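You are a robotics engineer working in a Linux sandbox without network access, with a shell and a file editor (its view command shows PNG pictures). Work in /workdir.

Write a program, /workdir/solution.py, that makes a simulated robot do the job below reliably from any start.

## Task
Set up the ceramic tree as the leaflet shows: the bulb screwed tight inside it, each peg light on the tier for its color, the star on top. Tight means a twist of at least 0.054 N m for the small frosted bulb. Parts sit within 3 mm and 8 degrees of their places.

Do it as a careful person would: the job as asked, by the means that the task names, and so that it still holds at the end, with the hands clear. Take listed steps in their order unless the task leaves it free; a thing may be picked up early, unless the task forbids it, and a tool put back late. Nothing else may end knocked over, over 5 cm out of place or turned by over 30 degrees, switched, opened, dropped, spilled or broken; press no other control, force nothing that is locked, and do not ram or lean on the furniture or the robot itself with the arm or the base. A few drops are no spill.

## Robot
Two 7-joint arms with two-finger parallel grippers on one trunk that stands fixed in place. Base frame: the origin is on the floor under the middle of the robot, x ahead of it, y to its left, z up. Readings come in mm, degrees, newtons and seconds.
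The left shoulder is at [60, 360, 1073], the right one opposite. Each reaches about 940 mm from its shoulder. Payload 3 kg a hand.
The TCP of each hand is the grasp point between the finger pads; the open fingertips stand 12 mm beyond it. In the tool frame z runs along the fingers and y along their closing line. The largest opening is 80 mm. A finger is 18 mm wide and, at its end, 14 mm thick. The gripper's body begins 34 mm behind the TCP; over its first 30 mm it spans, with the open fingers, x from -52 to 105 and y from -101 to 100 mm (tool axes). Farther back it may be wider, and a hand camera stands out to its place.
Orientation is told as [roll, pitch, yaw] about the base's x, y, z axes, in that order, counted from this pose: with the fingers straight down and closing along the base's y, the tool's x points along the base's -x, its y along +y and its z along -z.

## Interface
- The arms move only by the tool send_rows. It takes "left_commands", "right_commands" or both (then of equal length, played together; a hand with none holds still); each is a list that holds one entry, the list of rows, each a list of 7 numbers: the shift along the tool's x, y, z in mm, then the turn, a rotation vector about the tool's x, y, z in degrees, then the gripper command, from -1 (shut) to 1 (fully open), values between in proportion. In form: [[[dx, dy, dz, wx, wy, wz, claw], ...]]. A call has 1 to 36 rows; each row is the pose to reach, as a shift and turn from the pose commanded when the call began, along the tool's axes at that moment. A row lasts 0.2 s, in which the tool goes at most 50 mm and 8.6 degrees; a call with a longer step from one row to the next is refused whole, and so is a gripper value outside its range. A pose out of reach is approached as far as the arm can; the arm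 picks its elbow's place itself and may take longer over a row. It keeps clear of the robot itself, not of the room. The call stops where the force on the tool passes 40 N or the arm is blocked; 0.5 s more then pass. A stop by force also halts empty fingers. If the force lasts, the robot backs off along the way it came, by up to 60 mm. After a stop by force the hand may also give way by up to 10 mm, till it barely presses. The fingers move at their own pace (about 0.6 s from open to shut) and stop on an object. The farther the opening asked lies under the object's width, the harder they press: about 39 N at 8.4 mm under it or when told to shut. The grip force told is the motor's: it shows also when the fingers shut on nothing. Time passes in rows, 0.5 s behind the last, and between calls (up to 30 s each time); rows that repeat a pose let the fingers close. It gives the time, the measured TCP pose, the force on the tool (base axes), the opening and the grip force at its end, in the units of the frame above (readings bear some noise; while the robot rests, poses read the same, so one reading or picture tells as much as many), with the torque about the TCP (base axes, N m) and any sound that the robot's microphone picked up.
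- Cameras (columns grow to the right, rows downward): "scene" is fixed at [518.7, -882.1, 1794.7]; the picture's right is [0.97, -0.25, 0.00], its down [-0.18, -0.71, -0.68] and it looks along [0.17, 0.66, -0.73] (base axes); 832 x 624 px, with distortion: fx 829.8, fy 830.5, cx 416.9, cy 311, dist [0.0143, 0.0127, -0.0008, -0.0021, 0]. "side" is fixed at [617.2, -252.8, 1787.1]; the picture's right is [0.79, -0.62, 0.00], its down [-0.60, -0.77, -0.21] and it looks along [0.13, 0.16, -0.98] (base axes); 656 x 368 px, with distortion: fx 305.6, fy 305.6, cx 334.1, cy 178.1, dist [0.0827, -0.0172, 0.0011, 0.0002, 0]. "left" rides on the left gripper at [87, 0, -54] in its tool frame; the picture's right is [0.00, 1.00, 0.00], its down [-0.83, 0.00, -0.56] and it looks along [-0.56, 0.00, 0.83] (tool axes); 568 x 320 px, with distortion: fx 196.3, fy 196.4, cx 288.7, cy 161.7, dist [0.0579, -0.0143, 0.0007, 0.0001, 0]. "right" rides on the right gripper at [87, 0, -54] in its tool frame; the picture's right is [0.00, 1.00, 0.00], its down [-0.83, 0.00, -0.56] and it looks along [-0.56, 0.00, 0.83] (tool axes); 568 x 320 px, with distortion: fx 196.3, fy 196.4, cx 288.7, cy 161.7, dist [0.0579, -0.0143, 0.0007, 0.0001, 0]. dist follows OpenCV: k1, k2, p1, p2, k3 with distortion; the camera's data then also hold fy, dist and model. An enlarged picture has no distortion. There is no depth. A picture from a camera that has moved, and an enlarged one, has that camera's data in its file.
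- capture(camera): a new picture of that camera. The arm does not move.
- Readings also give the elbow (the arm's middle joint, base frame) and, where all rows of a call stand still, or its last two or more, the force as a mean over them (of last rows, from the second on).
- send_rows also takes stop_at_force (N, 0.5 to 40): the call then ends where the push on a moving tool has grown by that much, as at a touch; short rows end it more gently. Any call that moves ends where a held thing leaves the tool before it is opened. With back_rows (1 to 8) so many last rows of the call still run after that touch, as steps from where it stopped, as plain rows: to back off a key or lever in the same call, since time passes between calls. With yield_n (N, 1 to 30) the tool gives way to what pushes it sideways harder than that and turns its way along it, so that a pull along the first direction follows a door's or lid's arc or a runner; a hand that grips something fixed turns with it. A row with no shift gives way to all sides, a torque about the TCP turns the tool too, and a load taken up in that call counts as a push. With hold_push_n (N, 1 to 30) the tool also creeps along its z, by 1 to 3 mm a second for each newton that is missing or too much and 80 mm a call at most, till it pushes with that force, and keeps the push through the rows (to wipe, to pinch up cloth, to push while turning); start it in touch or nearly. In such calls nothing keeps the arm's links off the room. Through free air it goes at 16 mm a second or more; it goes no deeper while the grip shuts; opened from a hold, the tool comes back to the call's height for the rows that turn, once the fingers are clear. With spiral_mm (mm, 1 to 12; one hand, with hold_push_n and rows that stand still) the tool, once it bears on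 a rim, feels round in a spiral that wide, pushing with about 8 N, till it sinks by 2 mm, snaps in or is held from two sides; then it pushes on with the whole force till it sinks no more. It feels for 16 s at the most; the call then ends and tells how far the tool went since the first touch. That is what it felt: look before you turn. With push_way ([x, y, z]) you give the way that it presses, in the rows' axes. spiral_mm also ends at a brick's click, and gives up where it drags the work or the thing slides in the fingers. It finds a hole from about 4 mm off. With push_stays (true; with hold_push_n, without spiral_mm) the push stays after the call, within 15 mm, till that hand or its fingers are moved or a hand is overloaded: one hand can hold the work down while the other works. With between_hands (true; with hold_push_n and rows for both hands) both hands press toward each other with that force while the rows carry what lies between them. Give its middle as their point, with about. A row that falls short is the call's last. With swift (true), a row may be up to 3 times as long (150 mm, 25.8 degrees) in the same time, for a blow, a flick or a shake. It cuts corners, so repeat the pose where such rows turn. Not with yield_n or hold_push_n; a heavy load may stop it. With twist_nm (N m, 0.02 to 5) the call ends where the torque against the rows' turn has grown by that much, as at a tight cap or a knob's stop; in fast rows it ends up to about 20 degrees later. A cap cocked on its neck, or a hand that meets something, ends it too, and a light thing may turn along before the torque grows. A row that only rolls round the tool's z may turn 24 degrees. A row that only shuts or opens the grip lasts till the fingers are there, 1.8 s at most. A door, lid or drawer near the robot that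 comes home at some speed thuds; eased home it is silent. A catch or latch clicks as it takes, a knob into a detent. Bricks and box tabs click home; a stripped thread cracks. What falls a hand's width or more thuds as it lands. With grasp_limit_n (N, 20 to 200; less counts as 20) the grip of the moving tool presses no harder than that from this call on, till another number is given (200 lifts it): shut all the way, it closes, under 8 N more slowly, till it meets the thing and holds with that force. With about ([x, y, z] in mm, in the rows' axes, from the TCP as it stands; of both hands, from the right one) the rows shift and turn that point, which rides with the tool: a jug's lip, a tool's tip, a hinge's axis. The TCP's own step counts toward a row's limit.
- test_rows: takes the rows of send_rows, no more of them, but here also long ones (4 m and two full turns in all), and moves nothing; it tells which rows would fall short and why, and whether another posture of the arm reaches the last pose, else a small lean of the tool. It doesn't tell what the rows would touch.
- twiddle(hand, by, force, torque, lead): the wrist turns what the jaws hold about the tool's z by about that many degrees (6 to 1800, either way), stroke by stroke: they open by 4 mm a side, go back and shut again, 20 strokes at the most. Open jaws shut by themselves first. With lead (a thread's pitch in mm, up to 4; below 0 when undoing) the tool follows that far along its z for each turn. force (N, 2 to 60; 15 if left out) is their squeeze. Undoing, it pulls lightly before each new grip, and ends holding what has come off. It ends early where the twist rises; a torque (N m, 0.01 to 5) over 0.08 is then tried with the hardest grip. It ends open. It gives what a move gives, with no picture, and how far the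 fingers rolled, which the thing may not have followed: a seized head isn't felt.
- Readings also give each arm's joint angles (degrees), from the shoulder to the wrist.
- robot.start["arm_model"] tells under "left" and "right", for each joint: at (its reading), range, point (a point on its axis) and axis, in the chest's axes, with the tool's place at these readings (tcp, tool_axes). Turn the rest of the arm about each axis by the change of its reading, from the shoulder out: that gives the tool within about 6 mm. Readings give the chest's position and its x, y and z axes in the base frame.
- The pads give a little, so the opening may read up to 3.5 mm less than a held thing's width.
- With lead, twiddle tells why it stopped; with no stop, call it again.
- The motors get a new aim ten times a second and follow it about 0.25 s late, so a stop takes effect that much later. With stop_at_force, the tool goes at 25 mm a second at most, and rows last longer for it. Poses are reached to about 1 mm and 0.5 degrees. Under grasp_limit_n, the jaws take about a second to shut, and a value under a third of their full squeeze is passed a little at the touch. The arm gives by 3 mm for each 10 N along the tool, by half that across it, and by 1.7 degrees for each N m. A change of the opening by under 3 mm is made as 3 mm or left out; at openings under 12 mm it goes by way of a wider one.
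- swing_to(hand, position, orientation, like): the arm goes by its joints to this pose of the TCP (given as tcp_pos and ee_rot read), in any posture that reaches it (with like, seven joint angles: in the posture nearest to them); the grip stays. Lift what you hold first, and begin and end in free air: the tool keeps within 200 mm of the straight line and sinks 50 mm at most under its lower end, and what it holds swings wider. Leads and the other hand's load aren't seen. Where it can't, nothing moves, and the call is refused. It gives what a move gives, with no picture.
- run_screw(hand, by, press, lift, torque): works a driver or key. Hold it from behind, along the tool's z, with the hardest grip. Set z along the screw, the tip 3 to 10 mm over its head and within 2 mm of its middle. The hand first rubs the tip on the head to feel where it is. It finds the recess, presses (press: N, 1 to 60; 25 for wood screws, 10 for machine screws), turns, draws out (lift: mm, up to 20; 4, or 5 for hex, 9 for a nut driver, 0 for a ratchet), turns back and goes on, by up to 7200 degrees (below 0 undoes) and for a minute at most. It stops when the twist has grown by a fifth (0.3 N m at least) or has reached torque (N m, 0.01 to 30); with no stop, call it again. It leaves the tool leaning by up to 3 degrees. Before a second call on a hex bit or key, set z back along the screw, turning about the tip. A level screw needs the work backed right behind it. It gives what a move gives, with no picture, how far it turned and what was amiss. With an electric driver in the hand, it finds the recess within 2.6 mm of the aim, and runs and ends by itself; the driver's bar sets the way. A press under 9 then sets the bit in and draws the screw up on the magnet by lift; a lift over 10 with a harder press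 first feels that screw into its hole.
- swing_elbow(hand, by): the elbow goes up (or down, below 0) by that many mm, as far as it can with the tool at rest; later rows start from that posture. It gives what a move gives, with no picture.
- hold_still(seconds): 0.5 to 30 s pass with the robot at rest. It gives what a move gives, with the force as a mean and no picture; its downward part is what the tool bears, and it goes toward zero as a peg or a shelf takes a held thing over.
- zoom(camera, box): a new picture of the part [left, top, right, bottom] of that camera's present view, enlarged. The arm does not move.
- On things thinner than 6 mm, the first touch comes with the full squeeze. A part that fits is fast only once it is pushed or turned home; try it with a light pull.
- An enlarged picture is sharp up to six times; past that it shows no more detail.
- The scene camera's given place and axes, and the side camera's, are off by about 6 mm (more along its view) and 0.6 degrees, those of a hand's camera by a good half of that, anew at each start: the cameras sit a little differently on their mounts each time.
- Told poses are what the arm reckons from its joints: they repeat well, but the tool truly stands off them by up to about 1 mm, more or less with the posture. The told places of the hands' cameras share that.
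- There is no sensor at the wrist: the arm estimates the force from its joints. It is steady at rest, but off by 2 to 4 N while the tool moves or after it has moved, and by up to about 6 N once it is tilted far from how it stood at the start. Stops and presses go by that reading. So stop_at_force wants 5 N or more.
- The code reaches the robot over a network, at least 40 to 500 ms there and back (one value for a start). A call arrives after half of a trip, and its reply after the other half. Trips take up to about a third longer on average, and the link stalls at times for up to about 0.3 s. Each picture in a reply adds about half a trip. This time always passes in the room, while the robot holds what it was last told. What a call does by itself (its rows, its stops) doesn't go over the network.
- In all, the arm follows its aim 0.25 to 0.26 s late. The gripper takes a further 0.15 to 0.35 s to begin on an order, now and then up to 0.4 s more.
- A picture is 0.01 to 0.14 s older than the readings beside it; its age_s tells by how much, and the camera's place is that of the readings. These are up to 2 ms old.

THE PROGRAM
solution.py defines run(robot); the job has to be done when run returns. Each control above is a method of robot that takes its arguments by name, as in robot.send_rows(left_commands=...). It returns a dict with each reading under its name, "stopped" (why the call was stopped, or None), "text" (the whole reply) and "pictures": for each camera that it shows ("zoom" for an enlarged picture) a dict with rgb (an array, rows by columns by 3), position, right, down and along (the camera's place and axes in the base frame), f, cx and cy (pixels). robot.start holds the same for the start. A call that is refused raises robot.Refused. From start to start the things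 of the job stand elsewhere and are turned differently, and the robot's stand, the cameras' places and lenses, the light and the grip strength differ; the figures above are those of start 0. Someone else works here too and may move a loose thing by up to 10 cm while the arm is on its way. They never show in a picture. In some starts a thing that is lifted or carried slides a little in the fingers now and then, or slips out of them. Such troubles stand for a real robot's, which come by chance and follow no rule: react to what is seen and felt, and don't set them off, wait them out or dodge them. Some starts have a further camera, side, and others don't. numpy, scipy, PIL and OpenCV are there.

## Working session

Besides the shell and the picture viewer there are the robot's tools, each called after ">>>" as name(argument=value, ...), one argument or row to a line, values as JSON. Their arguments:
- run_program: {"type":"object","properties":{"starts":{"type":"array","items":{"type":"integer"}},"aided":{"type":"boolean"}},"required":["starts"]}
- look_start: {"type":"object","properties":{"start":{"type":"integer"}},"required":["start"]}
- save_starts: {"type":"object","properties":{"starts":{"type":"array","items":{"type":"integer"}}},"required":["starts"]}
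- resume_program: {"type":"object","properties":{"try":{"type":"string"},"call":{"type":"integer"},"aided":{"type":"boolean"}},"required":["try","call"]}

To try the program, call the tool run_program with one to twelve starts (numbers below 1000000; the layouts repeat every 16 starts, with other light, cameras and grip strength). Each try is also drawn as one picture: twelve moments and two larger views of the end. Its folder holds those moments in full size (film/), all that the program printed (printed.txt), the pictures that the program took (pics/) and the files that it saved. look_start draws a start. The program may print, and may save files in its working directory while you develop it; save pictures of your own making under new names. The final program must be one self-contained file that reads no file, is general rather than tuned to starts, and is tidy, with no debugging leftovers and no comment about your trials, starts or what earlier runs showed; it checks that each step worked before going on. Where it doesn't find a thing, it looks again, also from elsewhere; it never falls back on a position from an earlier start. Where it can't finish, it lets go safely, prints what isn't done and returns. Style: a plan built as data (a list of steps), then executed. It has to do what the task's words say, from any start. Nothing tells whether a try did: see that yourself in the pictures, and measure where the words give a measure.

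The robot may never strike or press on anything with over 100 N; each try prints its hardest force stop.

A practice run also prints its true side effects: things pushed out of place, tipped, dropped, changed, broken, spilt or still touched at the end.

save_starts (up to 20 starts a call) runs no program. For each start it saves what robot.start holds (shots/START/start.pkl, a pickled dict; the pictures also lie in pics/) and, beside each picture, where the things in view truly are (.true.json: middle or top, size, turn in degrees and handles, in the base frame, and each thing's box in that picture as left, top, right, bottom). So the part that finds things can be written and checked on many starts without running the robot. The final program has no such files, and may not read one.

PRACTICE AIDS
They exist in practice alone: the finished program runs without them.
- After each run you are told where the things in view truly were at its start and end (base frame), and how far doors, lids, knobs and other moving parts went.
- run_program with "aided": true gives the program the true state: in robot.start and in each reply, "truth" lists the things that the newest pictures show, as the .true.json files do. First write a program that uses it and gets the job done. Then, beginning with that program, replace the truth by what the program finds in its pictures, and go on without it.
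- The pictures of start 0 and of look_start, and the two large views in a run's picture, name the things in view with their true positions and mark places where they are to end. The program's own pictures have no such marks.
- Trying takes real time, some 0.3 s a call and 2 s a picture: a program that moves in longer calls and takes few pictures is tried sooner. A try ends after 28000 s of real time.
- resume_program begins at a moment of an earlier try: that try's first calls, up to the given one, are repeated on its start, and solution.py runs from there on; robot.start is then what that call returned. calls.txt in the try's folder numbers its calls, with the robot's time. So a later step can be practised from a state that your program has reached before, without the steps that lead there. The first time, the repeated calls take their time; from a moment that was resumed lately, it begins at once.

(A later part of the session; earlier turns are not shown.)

>>> run_program(
  starts=[1696,1697,1698,1700,1701,1704,1705,1706,1707,1709,1710,1711],
  aided=true,
)

```text
start 1696: the program ran to its end; ended at 1400 s after 638 calls; force stops 0; side effects: none; picture: runs/020_start1696/film.png
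truly, at the start (base frame, mm): white tree stand middle [854.0, 13.0, 774.0], turned 37.0 degrees; green ceramic tree middle [774.0, 255.0, 857.0], turned -95.0 degrees; red peg light middle [592.0, -281.0, 769.0], turned 43.0 degrees; red peg light middle [748.0, -351.0, 769.0], turned -145.0 degrees; red peg light middle [851.0, -75.0, 756.0], turned -147.0 degrees; red peg light middle [719.0, -204.0, 780.0], turned 178.0 degrees; red peg light middle [840.0, -322.0, 769.0], turned 21.0 degrees; yellow peg light middle [587.0, -190.0, 769.0], turned 150.0 degrees; yellow peg light middle [769.0, -206.0, 780.0], turned 178.0 degrees; yellow peg light middle [681.0, -65.0, 769.0], turned -172.0 degrees; yellow peg light middle [717.0, -254.0, 780.0], turned 178.0 degrees; blue peg light middle [661.0, -21.0, 769.0], turned 113.0 degrees; blue peg light middle [573.0, -105.0, 756.0], turned -122.0 degrees; blue peg light middle [767.0, -256.0, 780.0], turned 178.0 degrees; gold tree star middle [622.0, 222.0, 791.0], turned -95.0 degrees; small frosted bulb middle [637.0, 363.0, 770.0], turned 170.0 degrees
truly, at the end (base frame, mm): white tree stand middle [670.0, 53.0, 774.0], turned -59.0 degrees; green ceramic tree middle [668.0, 53.0, 882.0], turned -89.0 degrees; red peg light middle [644.0, 127.0, 830.0], turned 50.0 degrees; red peg light middle [732.0, 100.0, 830.0], turned 70.0 degrees; red peg light middle [592.0, 52.0, 830.0], turned 83.0 degrees; red peg light middle [733.0, 9.0, 830.0], turned -128.0 degrees; red peg light middle [647.0, -21.0, 830.0], turned 80.0 degrees; yellow peg light middle [629.0, 12.0, 876.0], turned -101.0 degrees; yellow peg light middle [710.0, 95.0, 876.0], turned -62.0 degrees; yellow peg light middle [711.0, 13.0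, 876.0], turned -82.0 degrees; yellow peg light middle [628.0, 94.0, 876.0], turned 42.0 degrees; blue peg light middle [689.0, 20.0, 920.0], turned 114.0 degrees; blue peg light middle [630.0, 53.0, 920.0], turned -169.0 degrees; blue peg light middle [689.0, 88.0, 920.0], turned 30.0 degrees; gold tree star middle [670.0, 53.0, 999.0], turned -89.0 degrees; small frosted bulb middle [670.0, 53.0, 811.0], turned 119.0 degrees
Could not set the tree on the stand: the red part slipped out of the fingers.
Could not set the yellow pegs into their tier: the yellow part slipped out of the fingers.
The tree is set up.

start 1697: the program ran to its end; ended at 1788 s after 971 calls; force stops 6, the hardest at 48 N; side effects: none; picture: runs/020_start1697/film.png
truly, at the start (base frame, mm): white tree stand middle [822.0, -43.0, 774.0], turned -84.0 degrees; green ceramic tree middle [735.0, 166.0, 857.0], turned 4.0 degrees; red peg light middle [617.0, -314.0, 769.0], turned -92.0 degrees; red peg light middle [649.0, -37.0, 769.0], turned -86.0 degrees; red peg light middle [571.0, -127.0, 769.0], turned 128.0 degrees; red peg light middle [725.0, -220.0, 780.0], turned 180.0 degrees; red peg light middle [741.0, -367.0, 769.0], turned -122.0 degrees; yellow peg light middle [617.0, -218.0, 769.0], turned -130.0 degrees; yellow peg light middle [775.0, -220.0, 780.0], turned 180.0 degrees; yellow peg light middle [836.0, -315.0, 769.0], turned 54.0 degrees; yellow peg light middle [725.0, -270.0, 780.0], turned 180.0 degrees; blue peg light middle [644.0, -8.0, 769.0], turned 164.0 degrees; blue peg light middle [658.0, -91.0, 769.0], turned 94.0 degrees; blue peg light middle [775.0, -270.0, 780.0], turned 180.0 degrees; gold tree star middle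 [601.0, 177.0, 791.0], turned -92.0 degrees; small frosted bulb middle [612.0, 344.0, 762.0], turned 52.0 degrees
truly, at the end (base frame, mm): white tree stand middle [640.0, 16.0, 774.0], turned -108.0 degrees; green ceramic tree middle [633.0, 12.0, 887.0], turned -164.0 degrees; red peg light middle [704.0, 59.0, 848.0], turned 62.0 degrees; red peg light middle [614.0, -57.0, 825.0], turned -100.0 degrees; red peg light middle [618.0, 90.0, 840.0], turned -24.0 degrees; red peg light middle [563.0, 19.0, 826.0], turned 74.0 degrees; red peg light middle [701.0, -33.0, 839.0], turned 5.0 degrees; yellow peg light middle [700.0, 485.0, 756.0], turned -158.0 degrees; yellow peg light middle [606.0, -39.0, 873.0], turned -148.0 degrees; yellow peg light middle [583.0, 40.0, 877.0], turned -47.0 degrees; yellow peg light middle [684.0, -17.0, 885.0], turned -131.0 degrees; blue peg light middle [720.0, -81.0, 769.0], turned 164.0 degrees; blue peg light middle [658.0, -91.0, 769.0], turned 94.0 degrees; blue peg light middle [775.0, -270.0, 780.0], turned 180.0 degrees; gold tree star middle [601.0, 177.0, 791.0], turned -92.0 degrees; small frosted bulb middle [640.0, 16.0, 811.0], turned -171.0 degrees
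Could not set the stand within reach: the red part slipped out of the fingers.
Could not set the bulb into the socket: the left arm was held up.
Could not set the yellow pegs into their tier: the yellow part does not go into its hole.
Could not set the yellow pegs into their tier: the yellow part does not go into its hole.
Could not set the yellow pegs into their tier: the tree part is not where it was.
Could not set the yellow pegs into their tier: the yellow part is not in its seat.
Could not set the yellow pegs into their tier: the yellow part does not go into its hole.
Could not set the yellow pegs into their tier: there is no room to set the yellow part down as it is held.
Could not set the yellow pegs into their tier: the yellow part is not where it was.
Could not set the yellow pegs into their tier: the yellow part is not where it was.
Could not set the yellow pegs into their tier: the left arm was held up.
Could not set the yellow pegs into their tier: the left arm was held up.
Could not set the yellow pegs into their tier: the left arm was held up.
Could not set the yellow pegs into their tier: the left arm was held up.
Not done: set the yellow pegs into their tier; set the blue pegs into their tier; set the star on top; look the tree over.

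start 1698: the program ran to its end; ended at 1547 s after 763 calls; force stops 0; side effects: none; picture: runs/020_start1698/film.png
truly, at the start (base frame, mm): white tree stand middle [873.0, 47.0, 774.0], turned -17.0 degrees; green ceramic tree middle [745.0, 286.0, 857.0], turned -78.0 degrees; red peg light middle [836.0, -261.0, 769.0], turned 83.0 degrees; red peg light middle [764.0, -17.0, 769.0], turned -102.0 degrees; red peg light middle [577.0, -229.0, 769.0], turned 66.0 degrees; red peg light middle [746.0, -168.0, 780.0], turned -179.0 degrees; red peg light middle [616.0, 2.0, 769.0], turned -13.0 degrees; yellow peg light middle [616.0, -153.0, 769.0], turned 53.0 degrees; yellow peg light middle [796.0, -167.0, 780.0], turned -179.0 degrees; yellow peg light middle [663.0, -55.0, 756.0], turned 6.0 degrees; yellow peg light middle [747.0, -218.0, 780.0], turned -179.0 degrees; blue peg light middle [598.0, -82.0, 769.0], turned 178.0 degrees; blue peg light middle [600.0, 117.0, 769.0], turned -108.0 degrees; blue peg light middle [797.0, -217.0, 780.0], turned -179.0 degrees; gold tree star middle [627.0, 239.0, 791.0], turned -84.0 degrees; small frosted bulb middle [569.0, 188.0, 761.0], turned -118.0 degrees
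truly, at the end (base frame, mm): white tree stand middle [751.0, 93.0, 774.0], turned -23.0 degrees; green ceramic tree middle [751.0, 94.0, 882.0], turned -142.0 degrees; red peg light middle [826.0, 71.0, 830.0], turned -172.0 degrees; red peg light middle [678.0, 67.0, 830.0], turned -157.0 degrees; red peg light middle [754.0, 15.0, 830.0], turned -125.0 degrees; red peg light middle [795.0, 158.0, 830.0], turned 116.0 degrees; red peg light middle [704.0, 155.0, 830.0], turned -50.0 degrees; yellow peg light middle [809.0, 86.0, 876.0], turned -71.0 degrees; yellow peg light middle [759.0, 151.0, 876.0], turned 54.0 degrees; yellow peg light middle [836.0, 21.0, 756.0], turned -8.0 degrees; yellow peg light middle [744.0, 36.0, 876.0], turned -155.0 degrees; blue peg light middle [598.0, -82.0, 769.0], turned 178.0 degrees; blue peg light middle [600.0, 117.0, 769.0], turned -108.0 degrees; blue peg light middle [797.0, -218.0, 780.0], turned -179.0 degrees; gold tree star middle [627.0, 239.0, 791.0], turned -84.0 degrees; small frosted bulb middle [751.0, 93.0, 811.0], turned -131.0 degrees
Could not set the red pegs into their tier: the red part does not go into its hole.
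Could not set the red pegs into their tier: the red part does not go into its hole.
Could not set the yellow pegs into their tier: the yellow part is not in its seat.
Could not set the yellow pegs into their tier: the yellow part can't be picked up.
Could not set the yellow pegs into their tier: the yellow part can't be picked up.
Could not set the yellow pegs into their tier: the yellow part can't be picked up.
Could not set the yellow pegs into their tier: the yellow part can't be picked up.
Could not set the yellow pegs into their tier: the yellow part can't be picked up.
Could not set the yellow pegs into their tier: the yellow part can't be picked up.
Could not set the yellow pegs into their tier: the yellow part can't be picked up.
Could not set the yellow pegs into their tier: the yellow part can't be picked up.
Could not set the yellow pegs into their tier: the yellow part can't be picked up.
Could not set the yellow pegs into their tier: the yellow part can't be picked up.
Could not set the yellow pegs into their tier: the yellow part can't be picked up.
Not done: set the yellow pegs into their tier; set the blue pegs into their tier; set the star on top; look the tree over.

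start 1700: the program ran to its end; ended at 928 s after 488 calls; force stops 0; side effects: none; picture: runs/020_start1700/film.png
truly, at the start (base frame, mm): white tree stand middle [859.0, -18.0, 774.0], turned 38.0 degrees; green ceramic tree middle [750.0, 213.0, 857.0], turned -96.0 degrees; red peg light middle [559.0, 12.0, 769.0], turned -152.0 degrees; red peg light middle [809.0, -326.0, 769.0], turned -18.0 degrees; red peg light middle [927.0, -136.0, 769.0], turned -62.0 degrees; red peg light middle [725.0, -220.0, 780.0], turned 180.0 degrees; red peg light middle [754.0, -368.0, 769.0], turned 53.0 degrees; yellow peg light middle [740.0, -64.0, 769.0], turned -132.0 degrees; yellow peg light middle [775.0, -220.0, 780.0], turned 180.0 degrees; yellow peg light middle [783.0, -365.0, 769.0], turned 122.0 degrees; yellow peg light middle [725.0, -270.0, 780.0], turned 180.0 degrees; blue peg light middle [621.0, -225.0, 769.0], turned -63.0 degrees; blue peg light middle [599.0, -266.0, 769.0], turned 178.0 degrees; blue peg light middle [775.0, -270.0, 780.0], turned 180.0 degrees; gold tree star middle [597.0, 183.0, 791.0], turned -96.0 degrees; small frosted bulb middle [559.0, 317.0, 761.0], turned -135.0 degrees
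truly, at the end (base frame, mm): white tree stand middle [673.0, 21.0, 774.0], turned 56.0 degrees; green ceramic tree middle [673.0, 21.0, 882.0], turned -95.0 degrees; red peg light middle [644.0, -51.0, 830.0], turned -100.0 degrees; red peg light middle [596.0, 27.0, 830.0], turned -97.0 degrees; red peg light middle [740.0, 62.0, 830.0], turned -105.0 degrees; red peg light middle [733.0, -30.0, 830.0], turned -131.0 degrees; red peg light middle [655.0, 97.0, 830.0], turned -68.0 degrees; yellow peg light middle [636.0, 65.0, 876.0], turned 59.0 degrees; yellow peg light middle [718.0, 58.0, 876.0], turned 25.0 degrees; yellow peg light middle [630.0, -17.0, 876.0], turned 55.0 degrees; yellow peg light middle [711.0, -23.0, 876.0], turned 11.0 degrees; blue peg light middle [696.0, 53.0, 920.0], turned -143.0 degrees; blue peg light middle [635.0, 24.0, 920.0], turned 99.0 degrees; blue peg light middle [690.0, -14.0, 920.0], turned -154.0 degrees; gold tree star middle [674.0, 21.0, 999.0], turned -94.0 degrees; small frosted bulb middle [673.0, 21.0, 811.0], turned -176.0 degrees
The tree is set up.

start 1701: the program ran to its end; ended at 1009 s after 555 calls; force stops 0; side effects: none; picture: runs/020_start1701/film.png
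truly, at the start (base frame, mm): white tree stand middle [820.0, 117.0, 774.0], turned 165.0 degrees; green ceramic tree middle [781.0, 361.0, 857.0], turned 3.0 degrees; red peg light middle [872.0, -47.0, 769.0], turned -28.0 degrees; red peg light middle [886.0, -77.0, 769.0], turned 19.0 degrees; red peg light middle [614.0, -217.0, 769.0], turned 109.0 degrees; red peg light middle [725.0, -120.0, 780.0], turned 180.0 degrees; red peg light middle [623.0, 143.0, 769.0], turned 80.0 degrees; yellow peg light middle [667.0, 69.0, 769.0], turned -135.0 degrees; yellow peg light middle [775.0, -120.0, 780.0], turned 180.0 degrees; yellow peg light middle [580.0, -113.0, 769.0], turned -132.0 degrees; yellow peg light middle [725.0, -170.0, 780.0], turned -180.0 degrees; blue peg light middle [692.0, -223.0, 769.0], turned -127.0 degrees; blue peg light middle [620.0, 76.0, 769.0], turned 33.0 degrees; blue peg light middle [775.0, -170.0, 780.0], turned -180.0 degrees; gold tree star middle [668.0, 319.0, 791.0], turned -86.0 degrees; small frosted bulb middle [769.0, 240.0, 761.0], turned 45.0 degrees
truly, at the end (base frame, mm): white tree stand middle [773.0, 116.0, 774.0], turned 127.0 degrees; green ceramic tree middle [772.0, 117.0, 882.0], turned -172.0 degrees; red peg light middle [736.0, 47.0, 830.0], turned 108.0 degrees; red peg light middle [696.0, 129.0, 830.0], turned 14.0 degrees; red peg light middle [827.0, 60.0, 830.0], turned -27.0 degrees; red peg light middle [761.0, 193.0, 830.0], turned 39.0 degrees; red peg light middle [842.0, 150.0, 830.0], turned -73.0 degrees; yellow peg light middle [738.0, 69.0, 876.0], turned -81.0 degrees; yellow peg light middle [726.0, 150.0, 876.0], turned 176.0 degrees; yellow peg light middle [819.0, 81.0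, 876.0], turned -93.0 degrees; yellow peg light middle [807.0, 162.0, 876.0], turned 133.0 degrees; blue peg light middle [767.0, 154.0, 920.0], turned -163.0 degrees; blue peg light middle [742.0, 92.0, 920.0], turned 58.0 degrees; blue peg light middle [809.0, 101.0, 920.0], turned -98.0 degrees; gold tree star middle [773.0, 116.0, 999.0], turned 9.0 degrees; small frosted bulb middle [773.0, 116.0, 811.0], turned -105.0 degrees
Could not set the yellow pegs into their tier: the tree part is not where it was.
The tree is set up.

start 1704: the program ran to its end; ended at 1716 s after 787 calls; force stops 0; side effects: none; picture: runs/020_start1704/film.png
truly, at the start (base frame, mm): white tree stand middle [856.0, -1.0, 774.0], turned 4.0 degrees; green ceramic tree middle [775.0, 211.0, 857.0], turned -96.0 degrees; red peg light middle [614.0, -68.0, 769.0], turned 115.0 degrees; red peg light middle [768.0, -98.0, 769.0], turned 8.0 degrees; red peg light middle [640.0, -153.0, 769.0], turned -114.0 degrees; red peg light middle [730.0, -214.0, 780.0], turned -180.0 degrees; red peg light middle [726.0, -72.0, 769.0], turned 53.0 degrees; yellow peg light middle [580.0, -290.0, 769.0], turned -95.0 degrees; yellow peg light middle [780.0, -213.0, 780.0], turned -180.0 degrees; yellow peg light middle [647.0, -306.0, 769.0], turned -95.0 degrees; yellow peg light middle [730.0, -264.0, 780.0], turned -180.0 degrees; blue peg light middle [552.0, -117.0, 769.0], turned 53.0 degrees; blue peg light middle [651.0, 22.0, 769.0], turned -177.0 degrees; blue peg light middle [780.0, -263.0, 780.0], turned -180.0 degrees; gold tree star middle [622.0, 181.0, 791.0], turned -96.0 degrees; small frosted bulb middle [649.0, 127.0, 770.0], turned 15.0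 degrees
truly, at the end (base frame, mm): white tree stand middle [708.0, -18.0, 774.0], turned 19.0 degrees; green ceramic tree middle [708.0, -19.0, 882.0], turned -104.0 degrees; red peg light middle [633.0, 0.0, 830.0], turned 101.0 degrees; red peg light middle [759.0, -79.0, 830.0], turned 3.0 degrees; red peg light middle [703.0, 59.0, 830.0], turned 175.0 degrees; red peg light middle [781.0, 10.0, 830.0], turned -109.0 degrees; red peg light middle [667.0, -85.0, 830.0], turned 77.0 degrees; yellow peg light middle [659.0, -49.0, 876.0], turned 154.0 degrees; yellow peg light middle [679.0, 31.0, 876.0], turned 47.0 degrees; yellow peg light middle [738.0, -69.0, 876.0], turned -18.0 degrees; yellow peg light middle [758.0, 11.0, 876.0], turned 46.0 degrees; blue peg light middle [671.0, -9.0, 920.0], turned -50.0 degrees; blue peg light middle [736.0, 9.0, 920.0], turned 78.0 degrees; blue peg light middle [719.0, -57.0, 920.0], turned -18.0 degrees; gold tree star middle [709.0, -19.0, 999.0], turned -104.0 degrees; small frosted bulb middle [708.0, -18.0, 811.0], turned 135.0 degrees
Could not set the red pegs into their tier: the red part does not go into its hole.
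Could not set the yellow pegs into their tier: the yellow part does not go into its hole.
Could not set the yellow pegs into their tier: the yellow part slipped out of the fingers.
Could not set the yellow pegs into their tier: the yellow part is not in its seat.
Could not set the blue pegs into their tier: the blue part slipped out of the fingers.
The tree is set up.

start 1705: the program ran to its end; ended at 1465 s after 698 calls; force stops 0; side effects: none; picture: runs/020_start1705/film.png
truly, at the start (base frame, mm): white tree stand middle [865.0, -87.0, 774.0], turned -93.0 degrees; green ceramic tree middle [781.0, 162.0, 857.0], turned 84.0 degrees; red peg light middle [746.0, -202.0, 769.0], turned -140.0 degrees; red peg light middle [759.0, -204.0, 756.0], turned -13.0 degrees; red peg light middle [623.0, -375.0, 769.0], turned 60.0 degrees; red peg light middle [725.0, -320.0, 780.0], turned 180.0 degrees; red peg light middle [610.0, -201.0, 769.0], turned 60.0 degrees; yellow peg light middle [682.0, -54.0, 769.0], turned 110.0 degrees; yellow peg light middle [775.0, -320.0, 780.0], turned 180.0 degrees; yellow peg light middle [644.0, -118.0, 769.0], turned -42.0 degrees; yellow peg light middle [725.0, -370.0, 780.0], turned -180.0 degrees; blue peg light middle [760.0, -20.0, 769.0], turned 69.0 degrees; blue peg light middle [558.0, -156.0, 769.0], turned -35.0 degrees; blue peg light middle [775.0, -370.0, 780.0], turned -180.0 degrees; gold tree star middle [664.0, 131.0, 791.0], turned -97.0 degrees; small frosted bulb middle [684.0, 347.0, 761.0], turned -108.0 degrees
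truly, at the end (base frame, mm): white tree stand middle [635.0, -9.0, 774.0], turned -53.0 degrees; green ceramic tree middle [635.0, -8.0, 882.0], turned -117.0 degrees; red peg light middle [714.0, 2.0, 830.0], turned 19.0 degrees; red peg light middle [567.0, 27.0, 830.0], turned 150.0 degrees; red peg light middle [671.0, -79.0, 830.0], turned -137.0 degrees; red peg light middle [581.0, -64.0, 830.0], turned -98.0 degrees; red peg light middle [649.0, 68.0, 830.0], turned -115.0 degrees; yellow peg light middle [691.0, 9.0, 876.0], turned 55.0 degrees; yellow peg light middle [619.0, 46.0, 876.0], turned 107.0 degrees; yellow peg light middle [581.0, -26.0, 876.0], turned -159.0 degrees; yellow peg light middle [654.0, -64.0, 876.0], turned 106.0 degrees; blue peg light middle [669.0, 12.0, 920.0], turned 46.0 degrees; blue peg light middle [638.0, -48.0, 920.0], turned -32.0 degrees; blue peg light middle [602.0, 9.0, 920.0], turned -177.0 degrees; gold tree star middle [636.0, -9.0, 999.0], turned -117.0 degrees; small frosted bulb middle [635.0, -9.0, 811.0], turned 146.0 degrees
Could not set the red pegs into their tier: the right arm was held up.
Could not set the red pegs into their tier: the red part slipped out of the fingers.
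Could not set the yellow pegs into their tier: the yellow part slipped out of the fingers.
Could not set the star on top: the star part does not go into its hole.
The tree is set up.

start 1706: the program ran to its end; ended at 4948 s after 1665 calls; force stops 0; side effects: none; picture: runs/020_start1706/film.png
truly, at the start (base frame, mm): white tree stand middle [842.0, 88.0, 774.0], turned -177.0 degrees; green ceramic tree middle [758.0, 373.0, 857.0], turned -69.0 degrees; red peg light middle [619.0, 33.0, 769.0], turned 11.0 degrees; red peg light middle [584.0, -206.0, 769.0], turned -72.0 degrees; red peg light middle [607.0, -1.0, 769.0], turned 115.0 degrees; red peg light middle [715.0, -113.0, 780.0], turned 178.0 degrees; red peg light middle [565.0, 141.0, 769.0], turned 4.0 degrees; yellow peg light middle [622.0, -243.0, 769.0], turned 26.0 degrees; yellow peg light middle [765.0, -115.0, 780.0], turned 178.0 degrees; yellow peg light middle [679.0, 93.0, 769.0], turned -157.0 degrees; yellow peg light middle [713.0, -163.0, 780.0], turned 178.0 degrees; blue peg light middle [713.0, 35.0, 769.0], turned -58.0 degrees; blue peg light middle [565.0, 27.0, 769.0], turned 67.0 degrees; blue peg light middle [763.0, -165.0, 780.0], turned 178.0 degrees; gold tree star middle [680.0, 259.0, 791.0], turned -68.0 degrees; small frosted bulb middle [590.0, 360.0, 762.0], turned -164.0 degrees
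truly, at the end (base frame, mm): white tree stand middle [723.0, 82.0, 774.0], turned 133.0 degrees; green ceramic tree middle [725.0, 83.0, 882.0], turned 103.0 degrees; red peg light middle [731.0, 160.0, 830.0], turned -144.0 degrees; red peg light middle [652.0, 113.0, 830.0], turned 174.0 degrees; red peg light middle [800.0, 100.0, 830.0], turned -112.0 degrees; red peg light middle [673.0, 24.0, 830.0], turned 120.0 degrees; red peg light middle [764.0, 16.0, 830.0], turned -146.0 degrees; yellow peg light middle [773.0, 52.0, 876.0], turned -88.0 degrees; yellow peg light middle [693.0, 33.0, 876.0], turned 131.0 degrees; yellow peg light middle [675.0, 113.0, 876.0], turned 155.0 degrees; yellow peg light middle [755.0, 131.0, 876.0], turned 105.0 degrees; blue peg light middle [762.0, 91.0, 920.0], turned -119.0 degrees; blue peg light middle [697.0, 111.0, 920.0], turned -59.0 degrees; blue peg light middle [737.0, -127.0, 778.0], turned 110.0 degrees; gold tree star middle [680.0, 259.0, 791.0], turned -68.0 degrees; small frosted bulb middle [723.0, 82.0, 811.0], turned 33.0 degrees
Could not set the yellow pegs into their tier: the yellow part does not go into its hole.
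Could not set the blue pegs into their tier: the blue part slipped out of the fingers.
Not done: set the blue pegs into their tier; set the star on top; look the tree over.

start 1707: the program ran to its end; ended at 1223 s after 592 calls; force stops 0; side effects: none; picture: runs/020_start1707/film.png
truly, at the start (base frame, mm): white tree stand middle [858.0, 59.0, 774.0], turned -91.0 degrees; green ceramic tree middle [772.0, 293.0, 857.0], turned -84.0 degrees; red peg light middle [734.0, -13.0, 769.0], turned 104.0 degrees; red peg light middle [627.0, -258.0, 769.0], turned -110.0 degrees; red peg light middle [679.0, -61.0, 769.0], turned 155.0 degrees; red peg light middle [725.0, -170.0, 780.0], turned 180.0 degrees; red peg light middle [570.0, 55.0, 769.0], turned -96.0 degrees; yellow peg light middle [822.0, -287.0, 769.0], turned -120.0 degrees; yellow peg light middle [775.0, -170.0, 780.0], turned 180.0 degrees; yellow peg light middle [718.0, -67.0, 769.0], turned -4.0 degrees; yellow peg light middle [725.0, -220.0, 780.0], turned -180.0 degrees; blue peg light middle [763.0, -37.0, 769.0], turned 38.0 degrees; blue peg light middle [804.0, -57.0, 769.0], turned 129.0 degrees; blue peg light middle [775.0, -220.0, 780.0], turned -180.0 degrees; gold tree star middle [628.0, 234.0, 791.0], turned -84.0 degrees; small frosted bulb middle [703.0, 97.0, 761.0], turned -50.0 degrees
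truly, at the end (base frame, mm): white tree stand middle [763.0, 92.0, 774.0], turned -160.0 degrees; green ceramic tree middle [764.0, 91.0, 882.0], turned 111.0 degrees; red peg light middle [721.0, 25.0, 830.0], turned 57.0 degrees; red peg light middle [688.0, 110.0, 830.0], turned 174.0 degrees; red peg light middle [759.0, 168.0, 830.0], turned 10.0 degrees; red peg light middle [836.0, 119.0, 830.0], turned 50.0 degrees; red peg light middle [812.0, 30.0, 830.0], turned 122.0 degrees; yellow peg light middle [787.0, 143.0, 876.0], turned 51.0 degrees; yellow peg light middle [710.0, 113.0, 876.0], turned 157.0 degrees; yellow peg light middle [740.0, 37.0, 876.0], turned 2.0 degrees; yellow peg light middle [816.0, 67.0, 876.0], turned -109.0 degrees; blue peg light middle [800.0, 105.0, 920.0], turned -166.0 degrees; blue peg light middle [758.0, 52.0, 920.0], turned 118.0 degrees; blue peg light middle [733.0, 115.0, 920.0], turned 111.0 degrees; gold tree star middle [763.0, 91.0, 999.0], turned -67.0 degrees; small frosted bulb middle [763.0, 92.0, 811.0], turned -111.0 degrees
Could not set the bulb into the socket: the bulb part is not where it was.
Could not set the yellow pegs into their tier: the yellow part does not go into its hole.
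Could not set the blue pegs into their tier: the blue part is not where it was.
The tree is set up.

start 1709: the program ran to its end; ended at 1448 s after 760 calls; force stops 0; side effects: ct star on the floor; picture: runs/020_start1709/film.png
truly, at the start (base frame, mm): white tree stand middle [856.0, 62.0, 774.0], turned 0.0 degrees; green ceramic tree middle [748.0, 315.0, 857.0], turned -162.0 degrees; red peg light middle [650.0, 144.0, 769.0], turned 121.0 degrees; red peg light middle [710.0, -23.0, 769.0], turned 53.0 degrees; red peg light middle [676.0, -299.0, 769.0], turned 159.0 degrees; red peg light middle [733.0, -157.0, 780.0], turned -175.0 degrees; red peg light middle [608.0, -154.0, 769.0], turned -169.0 degrees; yellow peg light middle [660.0, 66.0, 769.0], turned -15.0 degrees; yellow peg light middle [783.0, -153.0, 780.0], turned -175.0 degrees; yellow peg light middle [717.0, 90.0, 769.0], turned -101.0 degrees; yellow peg light middle [737.0, -207.0, 780.0], turned -175.0 degrees; blue peg light middle [646.0, 22.0, 769.0], turned 150.0 degrees; blue peg light middle [669.0, -38.0, 769.0], turned -106.0 degrees; blue peg light middle [787.0, -203.0, 780.0], turned -175.0 degrees; gold tree star middle [608.0, 278.0, 791.0], turned -93.0 degrees; small frosted bulb middle [703.0, 171.0, 761.0], turned -174.0 degrees
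truly, at the end (base frame, mm): white tree stand middle [771.0, 82.0, 774.0], turned -24.0 degrees; green ceramic tree middle [771.0, 83.0, 882.0], turned -144.0 degrees; red peg light middle [698.0, 57.0, 830.0], turned 124.0 degrees; red peg light middle [773.0, 4.0, 830.0], turned 99.0 degrees; red peg light middle [846.0, 58.0, 830.0], turned -97.0 degrees; red peg light middle [725.0, 144.0, 830.0], turned -168.0 degrees; red peg light middle [817.0, 145.0, 830.0], turned -9.0 degrees; yellow peg light middle [829.0, 73.0, 876.0], turned 97.0 degrees; yellow peg light middle [715.0, 90.0, 876.0], turned 101.0 degrees; yellow peg light middle [763.0, 24.0, 876.0], turned 71.0 degrees; yellow peg light middle [780.0, 139.0, 876.0], turned 117.0 degrees; blue peg light middle [749.0, 113.0, 920.0], turned 67.0 degrees; blue peg light middle [810.0, 86.0, 920.0], turned 98.0 degrees; blue peg light middle [756.0, 46.0, 920.0], turned -154.0 degrees; gold tree star middle [46.0, -302.0, 24.0], turned 27.0 degrees; small frosted bulb middle [771.0, 82.0, 811.0], turned -161.0 degrees
Could not set the star on top: the star part is not in its seat.
Could not set the star on top: no loose star part is in sight.
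Could not set the star on top: no loose star part is in sight.
Could not set the star on top: no loose star part is in sight.
Could not set the star on top: no loose star part is in sight.
Could not set the star on top: no loose star part is in sight.
Could not set the star on top: no loose star part is in sight.
Could not set the star on top: no loose star part is in sight.
Could not set the star on top: no loose star part is in sight.
Could not set the star on top: no loose star part is in sight.
Could not set the star on top: no loose star part is in sight.
Not done: set the star on top; look the tree over.

start 1710: the program ran to its end; ended at 1179 s after 656 calls; force stops 0; side effects: none; picture: runs/020_start1710/film.png
truly, at the start (base frame, mm): white tree stand middle [854.0, 28.0, 774.0], turned 90.0 degrees; green ceramic tree middle [738.0, 301.0, 857.0], turned 11.0 degrees; red peg light middle [898.0, -121.0, 769.0], turned -150.0 degrees; red peg light middle [708.0, 17.0, 769.0], turned -13.0 degrees; red peg light middle [716.0, -53.0, 769.0], turned -14.0 degrees; red peg light middle [725.0, -170.0, 780.0], turned 180.0 degrees; red peg light middle [758.0, 115.0, 769.0], turned -179.0 degrees; yellow peg light middle [701.0, 85.0, 769.0], turned 36.0 degrees; yellow peg light middle [775.0, -170.0, 780.0], turned 180.0 degrees; yellow peg light middle [826.0, 128.0, 769.0], turned 84.0 degrees; yellow peg light middle [725.0, -220.0, 780.0], turned -180.0 degrees; blue peg light middle [568.0, 55.0, 769.0], turned 44.0 degrees; blue peg light middle [674.0, -48.0, 769.0], turned 168.0 degrees; blue peg light middle [775.0, -220.0, 780.0], turned -180.0 degrees; gold tree star middle [600.0, 223.0, 791.0], turned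 -91.0 degrees; small frosted bulb middle [592.0, 97.0, 761.0], turned -114.0 degrees
truly, at the end (base frame, mm): white tree stand middle [745.0, 65.0, 774.0], turned 2.0 degrees; green ceramic tree middle [746.0, 64.0, 882.0], turned 2.0 degrees; red peg light middle [821.0, 45.0, 830.0], turned 29.0 degrees; red peg light middle [697.0, 127.0, 830.0], turned 41.0 degrees; red peg light middle [673.0, 39.0, 830.0], turned -9.0 degrees; red peg light middle [789.0, 130.0, 830.0], turned 119.0 degrees; red peg light middle [749.0, -12.0, 830.0], turned -163.0 degrees; yellow peg light middle [706.0, 23.0, 876.0], turned 113.0 degrees; yellow peg light middle [788.0, 26.0, 876.0], turned -103.0 degrees; yellow peg light middle [703.0, 105.0, 876.0], turned 102.0 degrees; yellow peg light middle [785.0, 108.0, 876.0], turned 33.0 degrees; blue peg light middle [779.0, 86.0, 920.0], turned -45.0 degrees; blue peg light middle [711.0, 84.0, 920.0], turned 78.0 degrees; blue peg light middle [747.0, 27.0, 920.0], turned -165.0 degrees; gold tree star middle [745.0, 66.0, 999.0], turned 0.0 degrees; small frosted bulb middle [745.0, 65.0, 811.0], turned 77.0 degrees
Could not set the yellow pegs into their tier: the yellow part does not go into its hole.
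Could not set the yellow pegs into their tier: the yellow part does not go into its hole.
The tree is set up.

start 1711: the program ran to its end; ended at 2706 s after 1280 calls; force stops 0; side effects: none; picture: runs/020_start1711/film.png
truly, at the start (base frame, mm): white tree stand middle [863.0, 14.0, 774.0], turned 144.0 degrees; green ceramic tree middle [763.0, 254.0, 857.0], turned -83.0 degrees; red peg light middle [579.0, 75.0, 769.0], turned -168.0 degrees; red peg light middle [740.0, 49.0, 769.0], turned 25.0 degrees; red peg light middle [672.0, -93.0, 769.0], turned 73.0 degrees; red peg light middle [725.0, -220.0, 780.0], turned 180.0 degrees; red peg light middle [640.0, -78.0, 756.0], turned -152.0 degrees; yellow peg light middle [706.0, 40.0, 769.0], turned 6.0 degrees; yellow peg light middle [775.0, -220.0, 780.0], turned 180.0 degrees; yellow peg light middle [679.0, -57.0, 769.0], turned -83.0 degrees; yellow peg light middle [725.0, -270.0, 780.0], turned 180.0 degrees; blue peg light middle [651.0, -56.0, 769.0], turned -47.0 degrees; blue peg light middle [776.0, -118.0, 769.0], turned -57.0 degrees; blue peg light middle [775.0, -270.0, 780.0], turned 180.0 degrees; gold tree star middle [621.0, 193.0, 791.0], turned -83.0 degrees; small frosted bulb middle [567.0, 237.0, 761.0], turned 156.0 degrees
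truly, at the end (base frame, mm): white tree stand middle [728.0, 29.0, 774.0], turned 127.0 degrees; green ceramic tree middle [729.0, 29.0, 882.0], turned 154.0 degrees; red peg light middle [806.0, 18.0, 830.0], turned 82.0 degrees; red peg light middle [672.0, 82.0, 830.0], turned -82.0 degrees; red peg light middle [762.0, 98.0, 830.0], turned -89.0 degrees; red peg light middle [660.0, -9.0, 830.0], turned 179.0 degrees; red peg light middle [743.0, -48.0, 830.0], turned 69.0 degrees; yellow peg light middle [709.0, 83.0, 876.0], turned 102.0 degrees; yellow peg light middle [783.0, 48.0, 876.0], turned -8.0 degrees; yellow peg light middle [816.0, -7.0, 756.0], turned -111.0 degrees; yellow peg light middle [748.0, -26.0, 876.0], turned -39.0 degrees; blue peg light middle [780.0, -362.0, 756.0], turned 0.0 degrees; blue peg light middle [776.0, -118.0, 769.0], turned -57.0 degrees; blue peg light middle [775.0, -270.0, 780.0], turned 180.0 degrees; gold tree star middle [621.0, 192.0, 791.0], turned -83.0 degrees; small frosted bulb middle [728.0, 29.0, 811.0], turned -139.0 degrees
Could not set the stand within reach: the stand part did not go all the way down.
Could not set the stand within reach: the blue part slipped out of the fingers.
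Could not set the red pegs into their tier: the red part does not go into its hole.
Could not set the red pegs into their tier: the red part slipped out of the fingers.
Could not set the yellow pegs into their tier: the yellow part does not go into its hole.
Could not set the yellow pegs into their tier: the yellow part does not go into its hole.
Could not set the yellow pegs into their tier: the left arm was held up.
Could not set the yellow pegs into their tier: the tree part is not where it was.
Could not set the yellow pegs into their tier: the tree part is not where it was.
Could not set the yellow pegs into their tier: the yellow part is not in its seat.
Could not set the yellow pegs into their tier: the yellow part can't be picked up.
Could not set the yellow pegs into their tier: the yellow part can't be picked up.
Could not set the yellow pegs into their tier: the yellow part can't be picked up.
Could not set the yellow pegs into their tier: the yellow part can't be picked up.
Could not set the yellow pegs into their tier: the yellow part can't be picked up.
Could not set the yellow pegs into their tier: the yellow part can't be picked up.
Could not set the yellow pegs into their tier: the yellow part can't be picked up.
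Could not set the yellow pegs into their tier: the yellow part can't be picked up.
Could not set the yellow pegs into their tier: the yellow part can't be picked up.
Could not set the yellow pegs into their tier: the yellow part can't be picked up.
Could not set the yellow pegs into their tier: the yellow part can't be picked up.
Not done: set the yellow pegs into their tier; set the blue pegs into their tier; set the star on top; look the tree over.
```

```bash
cd /workdir && ls && wc -l src/* && ls runs | tail -20
```

```text
base.py
bench.py
d2.py
dbg.py
dump.py
ed.py
g1.py
g2.py
g3.py
g4.py
g5.py
g6.py
ik.py
lay.py
lg.sh
m2.py
m3.py
m4.py
mk.sh
mkscenes.py
mock.py
mont.py
off.py
p1.py
p2.py
p3.py
p4.py
p5.py
p6.py
pics
runs
rv.py
shots
solution.py
src
src_018
st.py
start0
t1.py
t10.py
t11.py
t12.py
t13.py
t2.py
t20.py
t21.py
t22.py
t23.py
t24.py
t25.py
t26.py
t27.py
t28.py
t29.py
t3.py
t30.py
t31.py
t32.py
t33.py
t34.py
t35.py
t36.py
t37.py
t4.py
t40.py
t41.py
t42.py
t43.py
t44.py
t45.py
t46.py
t5.py
t6.py
t7.py
t8.py
t9.py
tmp
tr.sh
v0.py
x1.py
x2.py
   288 src/a_geometry.py
   302 src/b_vision.py
   263 src/c_search.py
   208 src/d_arms.py
   197 src/e_plan.py
   317 src/f_scene.py
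   561 src/g_job.py
  2136 total
017_start7
018_start1600
018_start1603
018_start1605
018_start1606
018_start1607
018_start1612
019_start3
020_start1696
020_start1697
020_start1698
020_start1700
020_start1701
020_start1704
020_start1705
020_start1706
020_start1707
020_start1709
020_start1710
020_start1711
```

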